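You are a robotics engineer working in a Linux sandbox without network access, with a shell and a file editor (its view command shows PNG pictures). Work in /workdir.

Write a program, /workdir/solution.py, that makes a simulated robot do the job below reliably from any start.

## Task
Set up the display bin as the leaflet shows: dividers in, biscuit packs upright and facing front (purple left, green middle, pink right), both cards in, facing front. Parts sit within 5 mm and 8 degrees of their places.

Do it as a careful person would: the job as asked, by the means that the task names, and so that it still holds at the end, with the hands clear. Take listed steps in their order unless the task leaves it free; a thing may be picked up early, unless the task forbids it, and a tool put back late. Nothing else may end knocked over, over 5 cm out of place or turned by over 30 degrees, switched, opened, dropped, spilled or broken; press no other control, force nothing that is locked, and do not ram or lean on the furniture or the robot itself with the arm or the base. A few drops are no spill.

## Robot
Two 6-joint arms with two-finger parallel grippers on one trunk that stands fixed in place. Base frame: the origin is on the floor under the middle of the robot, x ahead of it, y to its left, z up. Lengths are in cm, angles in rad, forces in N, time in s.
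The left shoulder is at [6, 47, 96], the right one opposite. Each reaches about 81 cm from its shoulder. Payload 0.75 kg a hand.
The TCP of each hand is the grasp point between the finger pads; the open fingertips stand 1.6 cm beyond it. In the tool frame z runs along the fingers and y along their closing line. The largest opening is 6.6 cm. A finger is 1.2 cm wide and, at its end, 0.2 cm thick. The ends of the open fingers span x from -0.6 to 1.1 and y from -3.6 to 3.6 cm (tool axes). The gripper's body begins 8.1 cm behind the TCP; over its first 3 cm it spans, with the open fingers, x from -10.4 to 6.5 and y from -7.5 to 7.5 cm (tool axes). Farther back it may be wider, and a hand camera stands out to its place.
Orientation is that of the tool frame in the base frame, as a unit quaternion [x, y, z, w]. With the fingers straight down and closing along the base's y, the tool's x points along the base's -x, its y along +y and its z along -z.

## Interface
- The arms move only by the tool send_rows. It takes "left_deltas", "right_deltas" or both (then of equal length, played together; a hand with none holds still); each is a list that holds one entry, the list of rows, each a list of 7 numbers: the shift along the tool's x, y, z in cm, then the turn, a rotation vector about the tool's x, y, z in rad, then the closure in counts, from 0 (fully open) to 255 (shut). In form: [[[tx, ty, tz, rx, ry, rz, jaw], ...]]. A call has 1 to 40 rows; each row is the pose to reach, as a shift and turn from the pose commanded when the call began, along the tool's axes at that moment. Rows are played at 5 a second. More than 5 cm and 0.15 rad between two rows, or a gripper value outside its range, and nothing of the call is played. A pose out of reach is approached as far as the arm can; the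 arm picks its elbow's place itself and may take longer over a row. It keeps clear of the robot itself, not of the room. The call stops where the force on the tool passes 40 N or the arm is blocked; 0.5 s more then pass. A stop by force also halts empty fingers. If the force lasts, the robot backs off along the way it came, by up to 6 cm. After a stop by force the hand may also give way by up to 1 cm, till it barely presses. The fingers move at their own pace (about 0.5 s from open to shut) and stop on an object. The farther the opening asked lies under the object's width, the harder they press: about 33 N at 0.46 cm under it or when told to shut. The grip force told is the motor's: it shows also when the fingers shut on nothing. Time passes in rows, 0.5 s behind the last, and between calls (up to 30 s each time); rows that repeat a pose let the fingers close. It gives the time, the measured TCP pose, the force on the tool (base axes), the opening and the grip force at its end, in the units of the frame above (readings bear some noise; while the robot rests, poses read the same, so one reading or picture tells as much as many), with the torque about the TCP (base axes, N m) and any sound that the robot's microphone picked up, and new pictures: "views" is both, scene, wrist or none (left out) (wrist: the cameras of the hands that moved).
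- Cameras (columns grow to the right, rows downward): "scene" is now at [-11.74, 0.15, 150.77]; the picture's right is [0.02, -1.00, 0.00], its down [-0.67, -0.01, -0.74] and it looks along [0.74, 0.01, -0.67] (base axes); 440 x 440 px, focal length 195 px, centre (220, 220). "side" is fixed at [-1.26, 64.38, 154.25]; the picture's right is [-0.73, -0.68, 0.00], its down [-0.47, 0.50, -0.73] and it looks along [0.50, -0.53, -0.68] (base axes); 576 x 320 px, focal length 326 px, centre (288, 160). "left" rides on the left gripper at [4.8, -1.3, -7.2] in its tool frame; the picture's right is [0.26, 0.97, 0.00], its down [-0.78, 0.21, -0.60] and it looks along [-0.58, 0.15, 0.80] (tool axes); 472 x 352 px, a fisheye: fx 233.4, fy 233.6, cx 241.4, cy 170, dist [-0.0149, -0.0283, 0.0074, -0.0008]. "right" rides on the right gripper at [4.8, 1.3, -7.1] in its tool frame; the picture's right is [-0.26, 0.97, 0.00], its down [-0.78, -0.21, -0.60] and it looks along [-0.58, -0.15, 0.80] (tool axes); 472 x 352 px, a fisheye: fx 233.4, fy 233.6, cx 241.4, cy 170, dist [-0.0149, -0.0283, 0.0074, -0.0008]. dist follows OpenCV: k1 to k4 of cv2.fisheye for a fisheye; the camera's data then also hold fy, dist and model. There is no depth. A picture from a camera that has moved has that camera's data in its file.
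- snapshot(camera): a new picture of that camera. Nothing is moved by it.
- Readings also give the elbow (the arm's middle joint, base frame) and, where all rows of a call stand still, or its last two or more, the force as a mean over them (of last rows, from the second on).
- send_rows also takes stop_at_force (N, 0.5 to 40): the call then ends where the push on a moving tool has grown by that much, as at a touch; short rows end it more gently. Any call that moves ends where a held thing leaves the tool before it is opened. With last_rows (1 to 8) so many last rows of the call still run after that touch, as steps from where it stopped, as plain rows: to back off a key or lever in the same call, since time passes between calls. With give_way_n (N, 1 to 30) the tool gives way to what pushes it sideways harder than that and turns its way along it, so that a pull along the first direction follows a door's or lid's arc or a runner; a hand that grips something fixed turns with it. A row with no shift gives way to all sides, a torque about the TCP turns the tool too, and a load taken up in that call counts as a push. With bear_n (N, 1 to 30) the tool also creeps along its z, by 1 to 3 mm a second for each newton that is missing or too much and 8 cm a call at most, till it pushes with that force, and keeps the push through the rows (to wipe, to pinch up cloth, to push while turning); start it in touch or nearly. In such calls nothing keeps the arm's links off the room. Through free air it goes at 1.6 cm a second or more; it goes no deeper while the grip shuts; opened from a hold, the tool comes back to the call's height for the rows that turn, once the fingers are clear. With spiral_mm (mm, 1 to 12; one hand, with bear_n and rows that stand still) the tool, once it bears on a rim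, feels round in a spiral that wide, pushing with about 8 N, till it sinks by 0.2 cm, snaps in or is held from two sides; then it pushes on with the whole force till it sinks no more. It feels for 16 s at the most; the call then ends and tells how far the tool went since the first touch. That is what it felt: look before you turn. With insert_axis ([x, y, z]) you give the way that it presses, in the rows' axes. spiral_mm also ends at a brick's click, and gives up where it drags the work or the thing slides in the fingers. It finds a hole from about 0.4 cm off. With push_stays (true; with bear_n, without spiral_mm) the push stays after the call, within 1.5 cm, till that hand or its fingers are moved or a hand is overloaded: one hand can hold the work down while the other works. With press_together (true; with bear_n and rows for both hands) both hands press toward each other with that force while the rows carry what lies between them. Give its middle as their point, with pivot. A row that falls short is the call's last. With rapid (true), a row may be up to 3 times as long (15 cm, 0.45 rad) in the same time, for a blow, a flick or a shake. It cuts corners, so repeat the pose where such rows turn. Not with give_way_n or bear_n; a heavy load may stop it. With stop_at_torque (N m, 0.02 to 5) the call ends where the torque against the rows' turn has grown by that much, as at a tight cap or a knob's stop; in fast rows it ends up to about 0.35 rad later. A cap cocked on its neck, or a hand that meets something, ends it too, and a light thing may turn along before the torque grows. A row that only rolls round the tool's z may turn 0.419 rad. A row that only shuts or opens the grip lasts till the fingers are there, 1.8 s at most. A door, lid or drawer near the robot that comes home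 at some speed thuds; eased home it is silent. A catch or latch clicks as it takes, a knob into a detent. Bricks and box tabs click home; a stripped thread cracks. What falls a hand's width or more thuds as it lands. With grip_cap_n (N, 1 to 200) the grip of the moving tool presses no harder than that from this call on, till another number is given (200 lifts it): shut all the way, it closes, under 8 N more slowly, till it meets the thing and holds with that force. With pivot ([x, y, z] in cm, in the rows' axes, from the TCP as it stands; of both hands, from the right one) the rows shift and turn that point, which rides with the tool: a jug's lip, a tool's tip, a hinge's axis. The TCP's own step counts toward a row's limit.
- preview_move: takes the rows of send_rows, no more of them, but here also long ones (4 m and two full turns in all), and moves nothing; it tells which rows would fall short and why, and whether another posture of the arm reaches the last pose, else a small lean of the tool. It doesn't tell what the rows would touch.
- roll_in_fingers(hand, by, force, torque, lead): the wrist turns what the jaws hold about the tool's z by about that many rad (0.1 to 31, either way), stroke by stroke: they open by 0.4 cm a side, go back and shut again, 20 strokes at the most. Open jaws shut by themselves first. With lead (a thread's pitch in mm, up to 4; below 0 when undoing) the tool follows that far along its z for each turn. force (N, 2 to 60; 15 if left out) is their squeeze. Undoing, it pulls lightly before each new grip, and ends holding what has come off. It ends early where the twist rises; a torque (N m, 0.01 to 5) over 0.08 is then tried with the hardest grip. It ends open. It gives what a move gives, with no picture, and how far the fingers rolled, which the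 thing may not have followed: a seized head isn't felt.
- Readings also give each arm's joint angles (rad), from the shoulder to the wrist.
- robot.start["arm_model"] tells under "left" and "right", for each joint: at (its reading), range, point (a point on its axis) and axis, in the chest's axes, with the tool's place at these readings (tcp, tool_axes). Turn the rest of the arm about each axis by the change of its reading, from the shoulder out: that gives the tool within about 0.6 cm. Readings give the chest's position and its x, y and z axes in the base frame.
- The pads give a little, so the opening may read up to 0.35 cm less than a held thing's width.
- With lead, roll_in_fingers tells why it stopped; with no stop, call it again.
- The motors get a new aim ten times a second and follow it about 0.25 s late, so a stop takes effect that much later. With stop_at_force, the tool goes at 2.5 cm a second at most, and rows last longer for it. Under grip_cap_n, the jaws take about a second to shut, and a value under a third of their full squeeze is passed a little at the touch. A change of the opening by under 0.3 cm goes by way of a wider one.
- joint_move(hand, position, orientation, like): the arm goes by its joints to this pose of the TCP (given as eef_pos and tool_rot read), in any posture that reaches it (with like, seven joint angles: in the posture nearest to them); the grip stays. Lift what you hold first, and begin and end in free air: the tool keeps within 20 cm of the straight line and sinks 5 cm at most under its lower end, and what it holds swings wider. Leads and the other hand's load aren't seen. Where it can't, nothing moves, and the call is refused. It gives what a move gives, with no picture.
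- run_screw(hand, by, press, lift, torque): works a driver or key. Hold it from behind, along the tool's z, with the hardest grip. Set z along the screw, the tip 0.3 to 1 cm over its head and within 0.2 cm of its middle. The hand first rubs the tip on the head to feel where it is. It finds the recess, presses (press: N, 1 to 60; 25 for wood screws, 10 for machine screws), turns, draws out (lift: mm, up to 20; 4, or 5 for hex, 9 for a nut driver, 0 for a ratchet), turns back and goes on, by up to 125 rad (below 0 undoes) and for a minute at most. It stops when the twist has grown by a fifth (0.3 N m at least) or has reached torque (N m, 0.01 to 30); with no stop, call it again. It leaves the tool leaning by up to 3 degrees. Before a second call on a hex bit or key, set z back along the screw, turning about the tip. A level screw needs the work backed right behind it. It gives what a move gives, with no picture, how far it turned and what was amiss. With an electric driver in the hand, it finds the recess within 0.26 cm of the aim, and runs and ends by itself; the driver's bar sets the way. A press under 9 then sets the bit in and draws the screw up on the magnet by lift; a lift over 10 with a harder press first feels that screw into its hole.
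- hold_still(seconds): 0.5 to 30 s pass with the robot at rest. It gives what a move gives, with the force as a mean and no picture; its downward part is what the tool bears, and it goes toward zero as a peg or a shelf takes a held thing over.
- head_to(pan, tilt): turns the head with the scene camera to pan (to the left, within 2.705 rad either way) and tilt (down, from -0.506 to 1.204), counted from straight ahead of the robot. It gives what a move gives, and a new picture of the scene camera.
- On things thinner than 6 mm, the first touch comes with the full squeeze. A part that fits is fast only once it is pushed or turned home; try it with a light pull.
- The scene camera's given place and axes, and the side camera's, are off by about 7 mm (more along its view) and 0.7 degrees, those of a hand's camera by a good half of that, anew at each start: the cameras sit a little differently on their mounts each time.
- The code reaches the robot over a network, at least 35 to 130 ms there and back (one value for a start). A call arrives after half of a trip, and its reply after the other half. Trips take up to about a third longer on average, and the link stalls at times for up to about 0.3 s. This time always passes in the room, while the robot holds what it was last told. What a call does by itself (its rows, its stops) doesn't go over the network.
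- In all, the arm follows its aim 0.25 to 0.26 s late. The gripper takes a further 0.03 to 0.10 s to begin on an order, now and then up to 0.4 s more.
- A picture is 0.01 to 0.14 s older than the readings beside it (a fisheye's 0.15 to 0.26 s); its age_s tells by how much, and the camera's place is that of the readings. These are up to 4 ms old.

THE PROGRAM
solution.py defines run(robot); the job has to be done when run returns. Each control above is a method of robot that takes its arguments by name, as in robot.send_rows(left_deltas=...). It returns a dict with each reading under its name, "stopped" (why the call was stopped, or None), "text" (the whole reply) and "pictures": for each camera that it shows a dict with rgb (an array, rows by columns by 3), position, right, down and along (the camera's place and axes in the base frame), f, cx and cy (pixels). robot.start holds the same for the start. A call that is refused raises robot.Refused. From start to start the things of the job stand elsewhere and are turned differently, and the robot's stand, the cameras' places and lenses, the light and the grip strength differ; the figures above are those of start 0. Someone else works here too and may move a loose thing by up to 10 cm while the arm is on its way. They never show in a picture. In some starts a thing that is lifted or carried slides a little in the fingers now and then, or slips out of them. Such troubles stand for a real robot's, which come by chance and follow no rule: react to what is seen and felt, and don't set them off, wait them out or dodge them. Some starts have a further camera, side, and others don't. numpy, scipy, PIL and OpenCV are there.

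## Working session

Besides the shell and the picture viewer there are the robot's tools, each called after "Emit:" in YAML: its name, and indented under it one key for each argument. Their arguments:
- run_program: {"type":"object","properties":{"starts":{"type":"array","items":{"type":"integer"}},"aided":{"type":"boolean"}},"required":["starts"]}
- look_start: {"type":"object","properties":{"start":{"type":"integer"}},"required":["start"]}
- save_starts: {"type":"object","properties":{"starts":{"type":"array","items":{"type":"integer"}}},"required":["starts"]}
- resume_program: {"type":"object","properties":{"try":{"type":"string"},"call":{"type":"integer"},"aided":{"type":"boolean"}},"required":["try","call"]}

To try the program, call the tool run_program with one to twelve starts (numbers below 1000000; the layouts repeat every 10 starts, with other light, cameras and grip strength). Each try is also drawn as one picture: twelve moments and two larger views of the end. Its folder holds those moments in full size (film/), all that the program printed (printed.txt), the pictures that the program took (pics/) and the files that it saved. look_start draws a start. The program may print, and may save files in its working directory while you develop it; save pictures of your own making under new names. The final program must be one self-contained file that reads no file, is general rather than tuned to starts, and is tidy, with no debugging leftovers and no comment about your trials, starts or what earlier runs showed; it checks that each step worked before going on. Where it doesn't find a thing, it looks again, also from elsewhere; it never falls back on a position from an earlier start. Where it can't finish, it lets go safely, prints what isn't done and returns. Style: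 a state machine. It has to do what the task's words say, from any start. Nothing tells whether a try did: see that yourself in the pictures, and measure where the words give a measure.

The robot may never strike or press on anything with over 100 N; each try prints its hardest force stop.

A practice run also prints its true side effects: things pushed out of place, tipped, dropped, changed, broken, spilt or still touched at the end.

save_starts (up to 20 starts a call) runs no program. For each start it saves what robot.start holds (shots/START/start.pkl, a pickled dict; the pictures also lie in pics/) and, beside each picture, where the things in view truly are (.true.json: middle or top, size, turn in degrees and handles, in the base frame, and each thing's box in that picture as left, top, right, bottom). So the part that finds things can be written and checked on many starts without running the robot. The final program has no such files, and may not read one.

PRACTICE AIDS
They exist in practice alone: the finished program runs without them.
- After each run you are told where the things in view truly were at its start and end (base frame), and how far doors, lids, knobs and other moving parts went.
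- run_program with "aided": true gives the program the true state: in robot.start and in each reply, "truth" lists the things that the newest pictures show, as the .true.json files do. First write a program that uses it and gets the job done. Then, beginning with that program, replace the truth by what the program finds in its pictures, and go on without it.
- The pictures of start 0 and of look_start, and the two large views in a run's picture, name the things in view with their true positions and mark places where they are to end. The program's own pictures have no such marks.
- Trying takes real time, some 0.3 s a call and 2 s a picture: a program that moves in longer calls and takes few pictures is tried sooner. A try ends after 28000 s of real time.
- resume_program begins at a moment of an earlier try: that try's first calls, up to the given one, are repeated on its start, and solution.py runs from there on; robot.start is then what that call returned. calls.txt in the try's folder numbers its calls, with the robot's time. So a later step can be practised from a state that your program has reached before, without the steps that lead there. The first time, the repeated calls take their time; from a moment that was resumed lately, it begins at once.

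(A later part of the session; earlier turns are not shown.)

```bash
cd /workdir; sed -n 1,290p src/g_work.py
```

```text
# ---------------------------------------------------------------- grips and pushes

TIP = np.array([0.3, 0, 1.62])
FINE_FINGERS = fingers(0.0, finger_skin(0.1))
PACK_SQUEEZE, PLATE_SQUEEZE = 8.0, 25.0
# By how much the fingers open wider than a part that they are about to pinch.
PLAY = 1.7
# The lean, in degrees, that a plate is given in its groove to bring the hand nearer, and how far its top then comes.
TIPPED, TIPPING = -4, 1.1
# How a part that is pinched by its faces may have slid in the fingers.
IN_PLANE = spread([0.8, 0.8, 0.12], [0.7, 0.7, 8])
# The same for a part that is held by its top and bottom edges, which may also droop.
BY_EDGES = spread([0.8, 0.3, 0.8], [3, 14, 5])
# Poses in which a part may pass from one hand to the other, the usual one first.
MEETINGS = [shift(27.5, 0, 90) @ turn("y", 30) @ UPRIGHT] + [
    shift(x, 0, z) @ turn("z", yaw) @ turn("y", pitch) @ turn("x", roll) @ UPRIGHT for x, z in ((27.5, 90), (31, 97))
    for yaw, pitch, roll in grid(range(-180, 180, 30), range(-90, 91, 15), range(-180, 180, 30))]
# Where the middle of the bin is within reach of both arms.
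WORKING_X = 42.7


def side_grip(sign, tilt, offset):
    """The tool in the frame of a lying pack that it grips by the top and bottom edges, at its left or right end."""
    depth = (0.75 - 0.45 * abs(np.sin(np.radians(tilt)))) / np.cos(np.radians(tilt))
    return turn("z", 90 - 90 * sign) @ shift(-offset) @ turn("y", 180 - tilt) @ shift(-TIP[0], 0, depth - TIP[2])


def top_grip(sign, tilt, along, height):
    """The tool in the frame of an upright part that it pinches from above, leaning to the part's left or right."""
    c, s = np.cos(np.radians(tilt)), np.sin(np.radians(tilt))
    x, z = np.array([-sign * c, -s, 0]), np.array([sign * s, -c, 0])
    return frame(np.stack([x, np.cross(z, x), z], 1), [-sign * along, height, 0]) @ shift(*-TIP)


def passing_grips(arm):
    """Grips on a lying pack that leave its top edge free for the other hand."""
    return [side_grip(arm.sign, tilt, 2.0) for tilt in (20, 12, 28)]


SHIFTING_GRIPS = [side_grip(sign, tilt, offset) for tilt, offset in ((10, 0.5), (0, 0), (20, 1.5), (30, 2), (40, 2.3), (48, 2.9))
                  for sign in (1, -1)]


def setting_grips(kind, arm):
    """Pinches at a part's top edge with which to set it into the bin, best first."""
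    length, height, _ = BOXES[kind][1]
    if kind in FLAVOURS:
        return [top_grip(sign, tilt, along, 1.0) for sign in (arm.sign, -arm.sign) for tilt in (33, 24, 12) for along in (0.3, 1.0)]
    return [top_grip(sign, tilt, along, height - 1.8) for along in (0, 0.2 * length, 0.4 * length)
            for tilt in (15, 22, 29, 35) for sign in (1, -1)]


def holding_grips(kind):
    """Pinches at a part's ends and bottom edge, by which to hold it while the other hand takes a new grip."""
    length, height, _ = BOXES[kind][1]
    return [turn("z", edge) @ top_grip(sign, tilt, 0, extent - 2.1) for tilt in (0, 25, -25)
            for edge, extent in ((90, length), (-90, length), (180, height)) for sign in (1, -1)]


def hands_apart(kind, held, taken):
    """Whether one hand has room to pinch a part that the other holds, both grips given in the part's frame."""
    _, height, thickness = BOXES[kind][1]
    holder, taker = finger_bodies(2 * (thickness if abs(held[2, 1]) > 0.7 else height) + 0.8), inv(held) @ taken
    tips, body = carry(taker, np.r_[fingers(2 * thickness), fingers(2 * thickness + PLAY)]), carry(taker, HAND_SKIN)
    return holder.clearance(tips) > 0.15 and min(holder.clearance(body), HAND_BODY.clearance(np.r_[tips, body])) > 0.8


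def leeway(arm, pose, opening, clutter):
    """How many cm there are to spare, in reach and in room, when the hand comes down to a pose."""
    return min(arm.reserve(pose), arm.reserve(raised(pose, 7)), clutter.clearance(carry(pose, HAND_SKIN)) - 0.5,
               2 * clutter.clearance(carry(pose, fingers(opening))) + 0.4)


def handiest(arm, pose, grips, clutter):
    """The most that any of the grips on a lying pack leaves to spare, and that grip; earlier ones are preferred."""
    spare = [min(leeway(arm, pose @ grip, WIDEST, clutter), 1.0) - 0.02 * i for i, grip in enumerate(grips)]
    return max(spare), grips[np.argmax(spare)]


def box_faces(half, top, corner):
    """The upright faces of a box: the middle of the top edge, the way inward and the half length to push on."""
    return [(np.array([-x * half[0], -y * half[1], top]), np.array([x, y, 0]), abs(y * half[0] + x * half[1]) - corner)
            for x, y in ((1, 0), (-1, 0), (0, 1), (0, -1))]


def pusher(arm, point, inward, depth):
    """The pose at which the shut fingers reach below a point on a top edge and touch there, or None.

    They stand as upright as the arm's reach allows.
    """
    x, y, _ = point - arm.shoulder
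    best, most = None, 0
    for tilt in range(12, 56, 2):
        lean = turn("z", np.degrees(np.arctan2(y, x))) @ turn("y", 180 - tilt)
        tips = carry(lean, FINE_FINGERS)
        top = tips[:, 2].min() + min(depth, 1.7 * np.tan(np.radians(78 - tilt)))
        low = tips[tips[:, 2] < top]
        lead = low[low @ inward > (low @ inward).max() - 0.05].mean(0)
        pose = shift(*(point - [lead[0], lead[1], top])) @ lean
        if arm.reserve(pose) > most:
            best, most = pose, arm.reserve(pose)
        if most > 1.3:
            break
    return best


def strokes(pose, faces, radius):
    """The pushes on a thing's faces, each as the point pushed, the way inward and the poses that the thing passes.

    The thing turns by the push's lever over the square of the radius at which it rests on the table.
    """
    for (middle, inward, half), part, angle in itertools.product(faces, np.linspace(-1, 1, 7), (-20, 0, 20)):
        point, way = middle + part * half * np.cross([0, 0, 1], inward), carry(turn("z", angle), inward)
        lever = np.cross(point, way)[2]
        cm = 0.7 * radius / np.hypot(radius, lever)
        half_turn = turn("z", np.degrees(lever / radius ** 2) * cm / 2)
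        poses = list(itertools.accumulate([half_turn @ shift(*way * cm) @ half_turn] * 10, np.matmul, initial=pose))
        for count in (2, 4, 5, 6, 8, 10):
            yield point, inward, poses[:count + 1]


def plan_push(arm, pose, faces, radius, depth, cost, clutter, body=Solids()):
    """The hand's path for the push that lowers the cost of a thing's pose most, and the poses of the thing.

    The fingers keep clear of the clutter, and of the body, which moves with the thing.
    """
    options = [(cost(poses[-1]) + 0.03 * len(poses), *touch, poses) for *touch, poses in strokes(pose, faces, radius)]
    now = cost(pose)
    for after, point, inward, poses in sorted(options, key=lambda option: option[0]):
        if after > now - 0.1:
            break
        path = []
        for at in [pose @ shift(*-0.5 * inward), *poses]:
            hand = pusher(arm, carry(at, point), at[:3, :3] @ inward, depth if path else min(depth, 1.0))
            if hand is None or (clutter + body.at(at)).clearance(carry(hand, np.r_[HAND_SKIN, fingers(0)])) < 0:
                break
            path.append(hand)
        else:
            return path, poses
    return None, None


# ---------------------------------------------------------------- the hands' work


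class Work:
    """What the hands do. Every step is checked, and raises Trouble where it did not work."""

    def __init__(self, room):
        self.room = room

    def hold(self, arm, thing):
        thing.grasp, arm.held = inv(arm.pose) @ thing.pose, thing

    def fits(self, arm, width):
        return abs(arm.width - width) < (0.5 if width > 1 else 0.2)

    def close(self, arm, width, force):
        arm.grip(0, force)
        if not self.fits(arm, width):
            raise Trouble(f"the {arm.side} fingers shut to {arm.width:.2f} cm, not to {width:.2f}")

    def check_hold(self, arm):
        if not self.fits(arm, arm.held.width):
            raise Trouble(f"the {arm.side} hand has lost its hold, the fingers stand at {arm.width:.2f} cm")

    def get_clear(self, arm):
        """Lets go of anything that is not meant to be held, and draws the hand back into free air."""
        room, other = self.room, self.room.other(arm)
        arm.note(room.robot.hold_still(seconds=0.5))
        if arm.held and not self.fits(arm, arm.held.width):
            room.lead, arm.held = arm.held.pose, None
        if not arm.held and arm.opening < arm.width - 0.1:
            arm.grip(min(arm.width + 0.8, WIDEST))
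        if room.obstacles(arm).clearance(arm.skin(arm.q)) < 1.0:
            arm.goal = arm.q
            ways = [arm.over(arm.pose, 8), arm.pose @ shift(z=-5)]
            if not arm.held and (other.body() + solids_of([other.held])).clearance(arm.skin(arm.q)) < 2.0:
                ways.reverse()
            arm.line(next((way for way in ways if arm.joints_for(way, 0.04) is not None), arm.pose), 1.0)
        if other.held:
            room.park(arm)

    def lower(self, arm, pose, step=0.8):
        arm.line(pose, step)
        for _ in range(3):
            if arm.pose[2, 3] > pose[2, 3] + 0.3:
                arm.settle(pose, 0.3, tries=1)
        if arm.pose[2, 3] > pose[2, 3] + 0.5:
            raise Trouble(f"the {arm.side} hand met something on its way down")

    def measure_grasp(self, arm, views, sigma):
        """Finds how the held thing lies in the hand."""
        room, thing = self.room, arm.held
        self.check_hold(arm)
        reaches = (14, 9, 6, 5)
        fit = room.refit(thing, views, sigma, reaches)
        if fit.score < 0.75:
            pivot = shift(*carry(inv(thing.grasp), TIP)[:2])
            swings = pivot @ slides(1.6, 0.4, 60) @ inv(pivot)
            starts = seek(thing.shape, views, thing.pose, swings, 0.25, room.screens(views[0].arm, [thing]))
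            fit = max(fit, room.refit(thing, views, sigma, reaches[1:], starts), key=lambda each: each.hits * (1.3 if each is fit else 1))
        print("  grasp %.2f/%d" % (fit.score, fit.count), (to_six(inv(thing.pose) @ fit.pose) * [10, 10, 10, 57, 57, 57]).round(1), arm.width)
        if fit.score < 0.55 or fit.hits < 12:
            raise Trouble(f"the {thing.kind} part does not show in the {arm.side} hand")
        thing.pose = fit.pose
        self.hold(arm, thing)

    def face_of(self, pose, watcher):
        """The side from which a watcher sees the face, or the back, of a part at this pose."""
        return pose[:3, 2] * np.sign(pose[:3, 2] @ [-1, watcher.sign, 0.5]) + [-0.3, 0.3 * watcher.sign, 0.9]

    def inspect(self, arm):
        """Measures the grasp with the hand's own camera where that faces the part, and else with the other hand's."""
        room, thing, watcher = self.room, arm.held, self.room.other(arm)
        self.check_hold(arm)
        if thing.by_edges:
            self.measure_grasp(arm, [room.look(arm)], BY_EDGES)
        else:
            view = room.look_at(watcher, thing.pose[:3, 3], self.face_of(thing.pose, watcher), 24, [(thing, IN_PLANE)])
            self.measure_grasp(arm, [view], IN_PLANE)

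    # ------------------------------------------------------------ from hand to hand

    def passes(self, giver, grips):
        """Those of the grips with which the other hand can take the held part, each with a pose to do it in."""
        taker, kind, held = self.room.other(giver), giver.held.kind, inv(giver.held.grasp)
        fixed = self.room.clutter() + self.room.top

        def reserve(arm, pose):
            return min(arm.reserve(pose), arm.reserve(pose @ shift(z=-6)), 8)

        def clear(arm, q, other, at):
            return (fixed + FOREARM_BODY.at(other.links(at)[1])).clearance(arm.skin(q)) > 1.5

        for grip in filter(lambda grip: hands_apart(kind, held, grip), grips):
            for poses in (MEETINGS[:1], MEETINGS[1:]):
                poses = [pose for pose in poses if reserve(giver, pose @ held) > 2 and reserve(taker, pose @ grip) > 2]
                for pose in sorted(poses, key=lambda pose: -min(reserve(giver, pose @ held), reserve(taker, pose @ grip)))[:20]:
                    mine, theirs = giver.joints_for(pose @ held), [taker.joints_for(pose @ grip @ shift(z=cm)) for cm in (0, -6)]
                    if all(q is not None and mine is not None and clear(giver, mine, taker, q) and clear(taker, q, giver, mine)
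                           for q in theirs):
                        yield grip, pose
                        break

    def hand_over(self, giver, grip, meeting):
        """Brings the held part round the bin to the meeting, where the other hand takes it with the given grip."""
        room, thing, taker = self.room, giver.held, self.room.other(giver)
        aside = shift(y=np.clip(thing.pose[1, 3], -22, 22)) @ meeting @ inv(thing.grasp)
        if thing.pose[0, 3] > meeting[0, 3] + 5 and giver.reserve(aside) > 1:
            room.go(giver, aside)
        room.go(giver, meeting @ inv(thing.grasp))
        self.inspect(giver)
        if not hands_apart(thing.kind, inv(thing.grasp), grip):
            raise Trouble(f"the {thing.kind} part has slid in the fingers")
        goal, faced = thing.pose @ grip, thing.by_edges
        taker.opening = 2 * thing.half[2] + PLAY
        room.go(taker, goal @ shift(z=-6))
        taker.line(goal, 1.0)
        self.close(taker, 2 * thing.half[2], PACK_SQUEEZE if thing.kind in FLAVOURS else PLATE_SQUEEZE)
        self.hold(taker, thing)
        giver.held = None
        giver.grip(min(giver.width + PLAY, WIDEST))
        giver.line(giver.pose @ shift(z=-5))
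        if faced:
            self.measure_grasp(taker, [room.look(giver)], spread(0.5, 5))

    # ------------------------------------------------------------ packs

    def pick_pack(self, arm, pack, grip):
        room = self.room
        arm.opening = WIDEST
        planned = pack.pose
        room.go(arm, raised(pack.pose @ grip, 6))
        if pack not in room.observe(room.look(arm)):
            room.forget(pack)
            raise Trouble("a pack is not where it was")
        if apart(planned, pack.pose)[0] > 1.0 or apart(planned, pack.pose)[1] > 10:
            raise Trouble("a pack has moved")
        goal = pack.pose @ grip
        room.calibration.release(pack)
        arm.line(raised(goal, 2.4))
        arm.settle(raised(goal, 2.4), 0.15)
        self.lower(arm, goal)
        self.close(arm, 2 * PACK[1], PACK_SQUEEZE)
        room.forget(pack)
        self.hold(arm, pack)
        arm.line(raised(goal, 6))
        self.check_hold(arm)
```

```bash
cd /workdir; sed -n 291,540p src/g_work.py
```

```text
    def free_spot(self, arm, picker, keep_clear):
        """A pose on the table for the pack that an arm holds, at which the picker can take it for a hand-over."""
        room, pack = self.room, arm.held
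        clutter, options = room.clutter(), []
        own = np.arange(2, 50, 2) if picker is arm else np.arange(-22, 23, 2)
        for x, y, degrees in grid(np.arange(25, 58, 2), own * arm.sign, np.arange(-180, 180, 30)):
            spot = flat(x, y, room.table + pack.rest, degrees)
            if arm.reserve(spot @ inv(pack.grasp)) > 1.5 and picker.reserve(spot @ passing_grips(picker)[0]) > 1.5:
                rim = carry(spot, grid([-3.8, 0, 3.8], [-4, -2, 0, 2, 4], [0]))
                room_left = min(clutter.clearance(rim), keep_clear.clearance(rim) + 1.5)
                if room_left > 0.8:
                    options.append((0.03 * apart(spot, pack.pose)[0] - min(room_left, 2.5), spot))
        for _, spot in sorted(options, key=lambda option: option[0]):
            if min(leeway(arm, spot @ inv(pack.grasp), WIDEST, clutter), handiest(picker, spot, passing_grips(picker), clutter)[0]) > 0.4:
                return spot
        return None

    def put_down(self, arm, spot):
        room, pack = self.room, arm.held
        room.go(arm, raised(spot @ inv(pack.grasp), 5))
        self.check_hold(arm)
        goal = spot @ inv(pack.grasp)
        arm.line(raised(goal, 0.15), 0.8)
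        arm.grip(WIDEST)
        arm.held, pack.pose, pack.credit = None, spot, 1
        room.packs.append(pack)
        arm.line(raised(goal, 6))
        room.observe(room.look(arm))

    def let_go(self, arm):
        """Stands a pinched part on the freest spot of the table and opens the fingers."""
        room, thing, clutter = self.room, arm.held, self.room.clutter()
        down = turn("y", 180)
        height = room.table + 0.1 - carry(down @ thing.grasp, thing.skin)[:, 2].min()
        spots = [shift(x, y * arm.sign, height) @ down for x, y in grid(range(28, 52, 3), range(20, 50, 3))]
        spot = max(spots, key=lambda spot: min(arm.reserve(spot), clutter.clearance(carry(spot @ thing.grasp, thing.skin))))
        room.go(arm, raised(spot, 5))
        arm.line(spot, 0.8)
        arm.grip(WIDEST)
        room.lead, arm.held = thing.pose, None
        arm.line(raised(spot, 8))

    def push(self, arm, path):
        """Comes down beside a thing with shut fingers, pushes it along the path and rises again."""
        arm.opening = 0.0
        self.room.go(arm, arm.over(path[0], 5))
        arm.line(raised(path[0], 2))
        self.lower(arm, path[0], 0.6)
        arm.lines([*path[1:], path[-1], path[-1], raised(path[-2], 0.4), arm.over(path[-2], 5)], 0.8)

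    # ------------------------------------------------------------ plates

    def pick_plate(self, arm, index, grip):
        """Comes down over a plate however it leans in its groove, tips it toward the robot, and draws it out."""
        room = self.room
        plate = room.stock[index]
        tipped = room.rack.pose @ groove(index, (inv(room.rack.pose) @ plate.pose)[1, 3], TIPPED)
        goal = tipped @ grip
        over = shift(*(carry(plate.pose @ grip, TIP) - carry(goal, TIP))[:2]) @ goal
        crowded = any(abs(other - index) == 1 for other in room.stock)
        arm.opening = 2 * plate.half[2] + (PLAY if crowded else 2 * PLAY)
        room.go(arm, arm.over(over, 7))
        arm.line(raised(over, 2.6))
        arm.settle(raised(over, 2.6), 0.2, tries=3)
        self.lower(arm, over)
        arm.opening = 2 * plate.half[2] + 0.6
        arm.line(goal, 0.3)
        self.close(arm, 0.25, PLATE_SQUEEZE)
        del room.stock[index]
        plate.pose = arm.pose @ inv(grip)
        self.hold(arm, plate)
        arm.line(raised(goal, 2.2), 0.5)
        arm.line(arm.over(goal, 9))
        self.check_hold(arm)

    # ------------------------------------------------------------ the bin

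    def goal(self, arm, place, cm):
        """The pose of the hand at which what it holds is this far over its place."""
        return raised(self.room.bin.pose @ place.seat @ inv(arm.held.grasp), cm)

    def watch(self, arm, place):
        """Measures the bin and the held thing with the other hand's camera; for a plate, with both."""
        room = self.room
        views = [room.look(each) for each in [room.other(arm)] + [arm] * (arm.held.kind in PLATES)]
        if not sum(room.bin in room.observe(view) for view in views):
            pose = room.sight_display(views[0], 0)
            if pose is None or apart(pose, room.bin.pose)[0] > 0.7:
                room.bin_in_doubt = True
                raise Trouble("the bin is not where it was")
        self.measure_grasp(arm, views[:1], IN_PLANE)
        self.check_grip(arm, place)

    def check_grip(self, arm, place):
        if not place.admits(inv(arm.held.grasp)) or arm.reserve(self.goal(arm, place, 0)) < -1.0:
            raise Trouble(f"the {place.name} has slid too far in the fingers")

    def line_up(self, arm, place, cm):
        """Brings the lower edge of the held thing to rest exactly over its place."""
        length, height, _ = BOXES[place.kind][1]
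        corners = np.array([[-length, -height, 0], [length, -height, 0]])
        for _ in range(5):
            arm.line(self.goal(arm, place, cm), 0.8)
            arm.settle(self.goal(arm, place, cm), 0.1, carry(arm.held.grasp, corners))
            self.watch(arm, place)
            off = carry(inv(raised(self.room.bin.pose @ place.seat, cm)) @ arm.held.pose, corners) - corners
            print("  off", off.ravel() * 10)
            if (np.abs(off) < ([0.18, 0.3, 0.15] if place.kind in PLATES else 0.35)).all():
                return
        raise Trouble(f"the {place.name} does not come to rest over its place")

    def ease_in(self, arm, place):
        """Dips one corner of a pack in beside a divider, eases that aside if it leans, and brings the other corner in."""
        column, gate = np.sign(place.seat[1, 3]), place.gates[-1]
        side = column or -arm.sign
        corner = shift(-side * PACK[0], -PACK[1])
        dip = corner @ turn("z", -10 * side) @ inv(corner)
        away, close = shift(-0.5 * side, gate), shift((0.1 if column else 0.35) * side, gate)
        stops = [away, away @ dip, close @ dip, close @ shift(y=-1.7)]
        arm.lines([self.room.bin.pose @ place.seat @ stop @ inv(arm.held.grasp) for stop in stops for _ in range(2)], 0.4)
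        before = arm.held.grasp
        self.watch(arm, place)
        if apart(before, arm.held.grasp)[1] > 7:
            raise Trouble(f"the {place.name} has caught on a rim")

    def insert(self, arm, place):
        """Sets the held thing into its place, while the other hand's camera watches."""
        room, thing, watcher = self.room, arm.held, self.room.other(arm)
        seat = room.bin.pose @ place.seat
        if thing.kind in PLATES:
            room.go(arm, arm.over(self.goal(arm, place, place.approach), 5))
            self.inspect(arm)
            self.check_grip(arm, place)
        room.go(arm, self.goal(arm, place, place.approach))
        arm.line(self.goal(arm, place, place.gates[0]))
        self.check_hold(arm)
        subjects = [(thing, IN_PLANE), (Thing(thing.kind, seat), IN_PLANE / 3), (room.bin, spread(0.05, 0.2))]
        room.aim_at(watcher, raised(seat, place.gates[0] / 2)[:3, 3], self.face_of(seat, watcher), 22, subjects)
        for gate in place.gates:
            self.line_up(arm, place, gate)
        if thing.kind in FLAVOURS:
            self.ease_in(arm, place)
        else:
            self.lower(arm, self.goal(arm, place, place.gates[-1] - 1.6), 0.5)
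        self.lower(arm, self.goal(arm, place, 0.25 if thing.kind in FLAVOURS else 0), 0.6)
        self.check_hold(arm)
        arm.grip(arm.width + 0.6)
        arm.held, room.placed[place] = None, thing
        room.follow_bin()
        arm.line(raised(arm.pose, 6), 1.0)
        self.check_seat(arm, place)

    def check_seat(self, arm, place):
        """Looks at the part that a hand has just set in, and takes it out again if it does not sit in its place."""
        room, thing = self.room, self.room.placed[place]
        view = room.look(room.other(arm))
        room.observe(view)
        fit = room.refit(thing, [view], spread(0.3, 4), (8, 5, 4))
        if fit.score < 0.5:
            starts = seek(thing.shape, [view], raised(thing.pose, 1.5), slides(2.0, 0.4, 30), 0.25, room.screens(view.arm, [thing]))
            fit = room.refit(thing, [view], spread(0.5, 6), (8, 5, 4), starts)
        cm, degrees = apart(thing.pose, fit.pose)
        print("placed", place.name, "%.2f/%d" % (fit.score, fit.count), (to_six(inv(thing.pose) @ fit.pose) * [10, 10, 10, 57, 57, 57]).round(1))
        if fit.score > 0.65 and (cm > 0.5 or degrees > 6):
            goal, width = fit.pose @ inv(thing.grasp), thing.width
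            arm.line(raised(goal, 3))
            self.lower(arm, goal)
            self.close(arm, width, PACK_SQUEEZE if thing.kind in FLAVOURS else PLATE_SQUEEZE)
            thing.pose = fit.pose
            self.hold(arm, room.placed.pop(place))
            raise Trouble(f"the {place.name} did not sit in its place")

    def look_at_bin(self, arm, cm=2):
        """Finds the bin, up to so many cm from where it is thought; a large change is checked by a second look."""
        room = self.room
        for side in ((-0.6, 0.4, 1), (-0.2, 0.8, 1), (-1, 0.6, 0.8), (-0.6, 0, 1)):
            for view in room.views_of(arm, carry(room.bin.pose, [-3, 3 * arm.sign, 2]), [side], 20 + cm):
                before = room.bin.pose
                pose = room.sight_display(view, cm) if room.placed else None
                if pose is not None:
                    room.move_bin(pose)
                if room.bin in room.observe(view) or pose is not None:
                    if apart(before, room.bin.pose)[0] < 1.5:
                        room.bin_in_doubt = False
                        return
                    cm = 2
                else:
                    cm = 10
                    room.calibration.release(room.bin)
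        room.bin_in_doubt = True
        raise Trouble("the bin does not show")

    def pull_bin(self, goal):
        """Draws the empty bin nearer by one of its ribs."""
        room = self.room
        arm = room.nearer(room.bin.pose)
        grip = shift(-1.5 * PITCH) @ UPRIGHT @ top_grip(arm.sign, 30, 0, 1.6)
        arm.opening = 2 * RIB + 1.1
        room.go(arm, raised(room.bin.pose @ grip, 7))
        if room.bin not in room.observe(room.look(arm)):
            room.bin_in_doubt = True
            raise Trouble("the bin is not where it was")
        arm.line(raised(room.bin.pose @ grip, 2.5))
        self.lower(arm, room.bin.pose @ grip)
        self.close(arm, 1.1, 20)
        arm.haul(goal @ grip)
        room.move_bin(shift(*(arm.pose - room.bin.pose @ grip)[:2, 3]) @ room.bin.pose)
        arm.line(arm.pose)
        arm.grip(2 * RIB + 1.1)
        arm.line(raised(arm.pose, 7))
        self.look_at_bin(arm)

    def push_bin(self, home):
        """Pushes the bin back with the tips of the open fingers at the foot of its front."""
        room = self.room
        arm = room.nearer(home)
        watcher = room.other(arm)
        touch = shift(-10.6, 0, 0.8) @ turn("y", 180 - 24) @ shift(0.15, 0, -TIP[2])
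        self.look_at_bin(watcher)
        arm.opening = WIDEST
        room.go(arm, raised(room.bin.pose @ shift(-0.8) @ touch, 7))
        self.lower(arm, room.bin.pose @ shift(-0.7) @ touch)
        arm.line(room.bin.pose @ touch, 0.4)
        for short in (2.0, 0.6, 0.0, 0.0):
            if (inv(room.bin.pose) @ home)[0, 3] > short + 0.15:
                move = home @ shift(-short) @ inv(room.bin.pose)
                arm.haul(move @ arm.pose)
                room.move_bin(move @ room.bin.pose)
                self.look_at_bin(watcher)
        arm.line(shift(-2) @ arm.pose)
        arm.line(raised(arm.pose, 7))

    def look_at_rack(self):
        room = self.room
        arm = room.nearer(room.rack.pose)
        for toward, distance, cm in (((-1, -0.2, 0.9), 24, 5), ((-0.7, 0.3, 1), 32, 12), ((-0.7, -0.3, 1), 32, 12)):
            view = room.look_at(arm, carry(room.rack.pose, [0, 0, 3]), toward, distance)
            room.observe(view)
            if room.sight_rack([view], cm):
                return
        raise Trouble("the rack does not show")
```

```bash
cd /workdir; cat src/h_job.py
```

```text
# ---------------------------------------------------------------- the job

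# How many rounds, and how many troubles, one task may take before it is left undone.
MOST_ROUNDS, MOST_TROUBLES = 40, 8


def lane(pose, low, high, margin):
    """An upright box around the given corners of a thing's frame."""
    return Solids.box([low[0] - margin, low[1] - margin, -200], [high[0] + margin, high[1] + margin, 200]).at(pose)


class Job:
    """The state machine. Each state is a method that returns the name of the next state."""

    def __init__(self, robot):
        self.room = Room(robot)
        self.work = Work(self.room)
        self.state, self.undone = "choose", []
        self.rounds, self.troubles = Counter(), Counter()
        self.calibrated, self.written_off, self.failed_passes = False, 0, 0
        self.bin_home = self.rack_home = self.pack = self.picker = None

    def step(self):
        try:
            self.state = getattr(self, self.state)()
        except (Trouble, self.room.robot.Refused) as trouble:
            print(f"{self.task}, {self.state}: {trouble}")
            self.troubles[self.task] += 1
            self.state = "choose" if self.state == "recover" else "recover"

    @property
    def place(self):
        """The next place to be filled."""
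        return next((place for place in PLACES if place not in self.room.placed and place.name not in self.undone), None)

    @property
    def task(self):
        tasks = ["finding the bin and the rack"] * (not (self.room.bin and self.room.rack))
        tasks += [place.name for place in PLACES if place not in self.room.placed]
        tasks += ["putting the bin back"] * (self.bin_home is not None) + ["putting the rack back"] * (self.rack_home is not None)
        return next((task for task in tasks if task not in self.undone), "parking")

    @property
    def bin_goal(self):
        """The pose of the bin while it is filled; the farther it is off the middle, the nearer it has to be."""
        pose = self.room.bin.pose
        return pose if self.room.placed else flat(WORKING_X - 0.35 * abs(pose[1, 3]), pose[1, 3], self.room.table, heading(pose))

    def lanes(self):
        """Where no pack is to be left lying."""
        room = self.room
        solids = lane(self.bin_goal, [-20, -13.3], [30, 13.3], 3.5)
        if room.stock or self.rack_home is not None:
            solids = solids + lane(shift(y=room.rack.pose[1, 3]), [50, -9], [90, 9], 3)
        return solids

    def in_the_way(self, solids):
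        packs = [pack for pack in self.room.packs if solids.clearance(carry(pack.pose, pack.skin)) < 0]
        return min(packs, key=lambda pack: pack.pose[0, 3], default=None)

    def reach(self, arm, place, grip):
        """By how many cm the arm reaches a place, and the way down to it, with this grip on the part."""
        return min(arm.reserve(raised(self.bin_goal @ place.seat @ grip, cm)) for cm in (0, place.approach))

    def least_reach(self, place):
        """The reach to ask for at a place: less than usual where no grip of either arm has that much."""
        return min(0.5, max(self.reach(arm, place, grip) for arm in self.room.arms for grip in setting_grips(place.kind, arm)) - 0.3)

    def choices(self, arm, place):
        """The grips with which an arm can set a part into its place."""
        least = self.least_reach(place)
        return [grip for grip in setting_grips(place.kind, arm) if self.reach(arm, place, grip) > least]

    def ready(self, arm):
        """Whether an arm holds the next part in a way that lets it set it in."""
        place, grip = self.place, inv(arm.held.grasp)
        return (place is not None and arm.held.kind == place.kind and place.admits(grip)
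                and self.reach(arm, place, grip) > self.least_reach(place) - 1.2)

    def plate_choices(self, arm, index):
        """The grips on a plate in the rack that also serve at its place in the bin, or all where none does."""
        kind = STOCK[index]
        place = self.place if kind == self.place.kind else [place for place in PLACES if place.kind == kind][STOCK[:index].count(kind)]
        return self.choices(arm, place) or setting_grips(kind, arm)

    def rack_cost(self, arm):
        """Gives, for a pose of the rack, by how much its plates are out of reach."""
        choices = {index: self.plate_choices(arm, index) for index in self.room.stock}
        return lambda pose: max(1.0 - min(1.0, max(arm.reserve(pose @ shift(TIPPING) @ groove(index, lean=TIPPED) @ grip) for grip in grips))
                                for index, grips in choices.items())

    # ------------------------------------------------------------ states

    def choose(self):
        room, place, task = self.room, self.place, self.task
        self.rounds[task] += 1
        if self.rounds[task] > MOST_ROUNDS or self.troubles[task] > MOST_TROUBLES:
            return "give_up"
        if not room.bin or not room.rack:
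            return "finish" if self.undone else "survey" if self.calibrated else "calibrate"
        if room.bin_in_doubt:
            return "find_bin"
        if room.holder:
            return "insert" if self.ready(room.holder) else "hand_over"
        if sum(map(room.missing, FLAVOURS)) > self.written_off:
            return "search"
        if place is None:
            return {"putting the bin back": "return_bin", "putting the rack back": "return_rack", "parking": "finish"}[task]
        if room.bin.pose[0, 3] > self.bin_goal[0, 3] + 0.8:
            self.pack, self.picker = self.in_the_way(lane(self.bin_goal, [-10.7, -13.3], [0, 13.3], 2.0)), None
            return "shift_pack" if self.pack else "pull_bin"
        return "take_pack" if place.kind in FLAVOURS else "take_plate"

    def calibrate(self):
        room = self.room
        for arm in room.arms:
            room.park(arm)
        for arm in room.arms:
            views = []
            room.travel(arm, posture(arm, SURVEY[self.troubles[self.task] % len(SURVEY)]))
            for opening in (1.2, 3.0, 4.8, WIDEST):
                arm.grip(opening)
                views.append(room.look(arm))
            if not calibrate_mount(arm, views):
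                raise Trouble(f"the {arm.side} camera does not show the fingers")
        self.calibrated = True
        return "survey"

    def survey(self):
        room, views = self.room, []
        for arm in room.arms:
            for view in room.tour(arm):
                room.observe(view)
                views.append(view)
            for x, y, side in ((-3, 3, (-0.7, 0.2, 1)), (0, 6, (0.1, 0.8, 1)), (0, 0, (-0.4, 0.4, 1))) if room.bin else ():
                for view in room.views_of(arm, carry(room.bin.pose, [x, y * arm.sign, 2]), [side], 22):
                    room.observe(view)
            room.park(arm)
        for view in views:
            view.refresh()
        if not room.bin:
            raise Trouble("the bin is not to be seen")
        room.sight_leaflet(views)
        if not room.sight_rack([view for view in views if spot_rack(view, room.table)][:3], 5):
            raise Trouble("the rack is not to be seen")
        return "choose"

    def search(self):
        """Looks for missing packs, first around the last lead and then over the whole table."""
        room = self.room

        def views():
            first = room.left if room.lead is None else room.nearer(room.lead)
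            if room.lead is not None:
                yield from room.views_of(first, [*room.lead[:2, 3], room.table], ((-0.6, 0.4, 1), (-0.6, -0.3, 1)), 28)
            for arm in (first, room.other(first)):
                yield from room.tour(arm)
                room.park(arm)

        for view in views():
            room.observe(view)
            if sum(map(room.missing, FLAVOURS)) <= self.written_off:
                break
        self.written_off = sum(map(room.missing, FLAVOURS))
        return "choose"

    def find_bin(self):
        room = self.room
        self.work.look_at_bin(room.other(room.holder) if room.holder else room.arms[self.troubles[self.task] % 2])
        return "choose"

    def pull_bin(self):
        if self.bin_home is None:
            self.bin_home = self.room.bin.pose
        self.work.pull_bin(self.bin_goal)
        return "choose"

    def take_plate(self):
        room = self.room
        arm = room.nearer(room.rack.pose)
        self.work.look_at_rack()
        if self.rack_cost(arm)(room.rack.pose) > 0.6:
            return "pull_rack"
        index = min((index for index, plate in room.stock.items() if plate.kind == self.place.kind), default=None)
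        if index is None:
            raise Trouble(f"the rack holds no {self.place.kind}")
        pose = room.rack.pose @ shift(TIPPING) @ groove(index, lean=TIPPED)
        grip = max(self.plate_choices(arm, index), key=lambda grip: min(arm.reserve(pose @ grip), 0.3))
        self.work.pick_plate(arm, index, grip)
        return "choose"

    def pull_rack(self):
        """Draws the rack nearer by the top edge of a plate in it."""
        room = self.room
        arm, start, reach = room.nearer(room.rack.pose), room.rack.pose, self.rack_cost(room.nearer(room.rack.pose))
        if self.rack_home is None:
            self.rack_home = start
        plate = max(room.stock.values(), key=lambda plate: plate.kind == "divider")
        length, height, thickness = PLATES[plate.kind][0]
        back = (carry(inv(start) @ plate.pose, [0, height, -thickness]), np.array([-1, 0, 0]), 0.6 * length)
        fixed = room.clutter([room.rack, *room.stock.values(), *room.packs])

        def cost(pose):
            rim = carry(pose, grid([-6, -2, 2, 6], [-9, 9], [1]))
            return (reach(pose) + 0.04 * abs(wrap(heading(pose) - heading(self.rack_home)))
                    + 0.15 * abs(pose[1, 3] - self.rack_home[1, 3]) + max(0, 1.5 - fixed.clearance(rim)))

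        path, poses = plan_push(arm, start, [back], 8.0, 1.6, cost, fixed)
        if not path:
            raise Trouble("no pull brings the rack nearer")
        swept = [lane(pose, [-6.1, -6], [6.1, 6], 1.5) + lane(pose, [-2, -9], [5, 9], 1) for pose in poses[2:]]
        self.pack, self.picker = self.in_the_way(sum(swept, Solids())), None
        if self.pack:
            return "shift_pack"
        self.work.push(arm, path)
        room.move_rack(poses[-2])
        return "choose"

    def take_pack(self):
        """Picks the handiest pack of the next flavour, or has it moved to where it can be picked."""
        room, options = self.room, []
        pickers = [room.other(arm) for arm in room.arms if self.choices(arm, self.place)]
        for pack in room.packs:
            if pack.kind == self.place.kind:
                picker = max(pickers, key=lambda arm: arm is room.nearer(pack.pose))
                spare, grip = handiest(picker, pack.pose, passing_grips(picker), room.clutter([pack]))
                across = spare < 0 and picker is not room.nearer(pack.pose)
                options.append(((pack.setbacks // 2 + across, -spare), pack, picker, spare, grip))
        if not options:
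            self.written_off = 0
            raise Trouble(f"no {self.place.kind} pack is to be seen")
        _, self.pack, self.picker, spare, grip = min(options, key=lambda option: option[0])
        if spare < 0:
            return "shift_pack"
        self.work.pick_pack(self.picker, self.pack, grip)
        self.failed_passes = 0
        return "choose"

    def shift_pack(self):
        """Picks a pack in any way, to lay it down elsewhere."""
        room, pack = self.room, self.pack
        arm = room.nearer(pack.pose)
        spare, grip = handiest(arm, pack.pose, SHIFTING_GRIPS, room.clutter([pack]))
        if spare < -0.1:
            return "push_pack"
        self.work.pick_pack(arm, pack, grip)
        return "put_down"

    def put_down(self):
        arm = self.room.holder
        spot = self.work.free_spot(arm, self.picker, Solids()) if self.picker is self.room.other(arm) else None
        for keep_clear in (self.lanes(), lane(self.bin_goal, [-10.7, -13.3], [30, 13.3], 2.0)):
            spot = self.work.free_spot(arm, arm, keep_clear) if spot is None else spot
        if spot is None:
            raise Trouble("there is no free spot on the table")
        self.work.put_down(arm, spot)
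        return "choose"

    def push_pack(self):
        """Pushes a pack that no grip fits into a better pose, or clears its neighbour away."""
        room, pack = self.room, self.pack
        arm, clutter = room.nearer(pack.pose), room.clutter([pack])
        grips, rim = passing_grips(arm)[:1] + SHIFTING_GRIPS[-6:], pack.skin

        def cost(pose):
            outward = np.linalg.norm(pose[:2, 3] - arm.shoulder[:2]) - 72, abs(pose[1, 3] - room.bin.pose[1, 3]) - 49
            return (-handiest(arm, pose, grips, clutter)[0] + 2 * max(0, -clutter.clearance(carry(pose, rim)))
                    + 2 * max(0, *outward))

        path, poses = plan_push(arm, pack.pose, box_faces(PACK, 0.1, 1.0), 2.2, 0.65, cost, clutter, Solids.box(-CORE, CORE))
        if path:
            room.calibration.release(pack)
            self.work.push(arm, path)
            print("push from", pack.pose[:2, 3], "%.0f" % heading(pack.pose), "expect", poses[-1][:2, 3], "%.0f" % heading(poses[-1]))
            pack.pose, pack.credit = poses[-1], 1
            room.observe(room.look_at(arm, pack.pose[:3, 3], (-0.7, 0.1 * arm.sign, 1), 20))
            print("   found", [(p.pose[:2, 3], round(heading(p.pose))) for p in room.packs if p.kind == pack.kind and apart(p.pose, pack.pose)[0] < 8])
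            return "choose"
        near = [other for other in room.packs if other is not pack and apart(other.pose, pack.pose)[0] < 14
                and handiest(room.nearer(other.pose), other.pose, SHIFTING_GRIPS, room.clutter([other]))[0] >= -0.1]
        if not near:
            raise Trouble("a pack lies where it cannot be got at")
        self.pack, self.picker = min(near, key=lambda other: apart(other.pose, pack.pose)[0]), None
        return "shift_pack"

    def hand_over(self):
        """Passes the held part to the other hand: with a grip that can set it in, or else with one that leads to such a grip."""
        giver, grips = self.room.holder, []
        thing, taker = giver.held, self.room.other(giver)
        lay_down = thing.by_edges and thing.kind in FLAVOURS
        if self.place and thing.kind == self.place.kind:
            grips, own = self.choices(taker, self.place), self.choices(giver, self.place)
            if not lay_down:
                grips += sorted(holding_grips(thing.kind), key=lambda grip: not any(hands_apart(thing.kind, grip, each) for each in own))
        options = list(itertools.islice(self.work.passes(giver, grips), self.failed_passes + 1))
        if not options:
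            return "put_down" if lay_down else "let_go"
        self.failed_passes += 1
        self.work.hand_over(giver, *options[-1])
        self.failed_passes = 0
        return "choose"

    def let_go(self):
        self.work.let_go(self.room.holder)
        return "choose"

    def insert(self):
        arm = self.room.holder
        self.work.insert(arm, self.place)
        self.room.park(arm)
        return "choose"

    def return_bin(self):
        self.pack, self.picker = self.in_the_way(lane(self.bin_home, [-25, -13.3], [10.8, 13.3], 1.0)), None
        if self.pack:
            return "shift_pack"
        self.work.push_bin(self.bin_home)
        self.bin_home = None
        return "choose"

    def return_rack(self):
        room, home = self.room, self.rack_home
        self.work.look_at_rack()

        def cost(pose):
            return apart(pose, home)[0] + 0.15 * apart(pose, home)[1]

        if cost(room.rack.pose) < 2.0:
            self.rack_home = None
            return "choose"
        arm = room.nearer(room.rack.pose)
        path, poses = plan_push(arm, room.rack.pose, box_faces(RACK, RACK[2], 1.2), 8.0, 1.0, cost, room.clutter([room.rack]))
        if not path:
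            raise Trouble("no push brings the rack home")
        self.work.push(arm, path)
        room.move_rack(poses[-2])
        return "choose"

    def recover(self):
        if self.pack:
            self.pack.setbacks += 1
        for arm in sorted(self.room.arms, key=lambda arm: arm.held is not None):
            self.work.get_clear(arm)
        return "choose"

    def give_up(self):
        """Leaves the present task undone."""
        self.undone.append(self.task)
        return None if self.undone[-1] == "parking" else "choose"

    def finish(self):
        for arm in self.room.arms:
            self.room.park(arm)
        return None


def run(robot):
    job = Job(robot)
    while job.state:
        job.step()
    print("Not done: " + ", ".join(job.undone) if job.undone else "The display bin is set up.")
```

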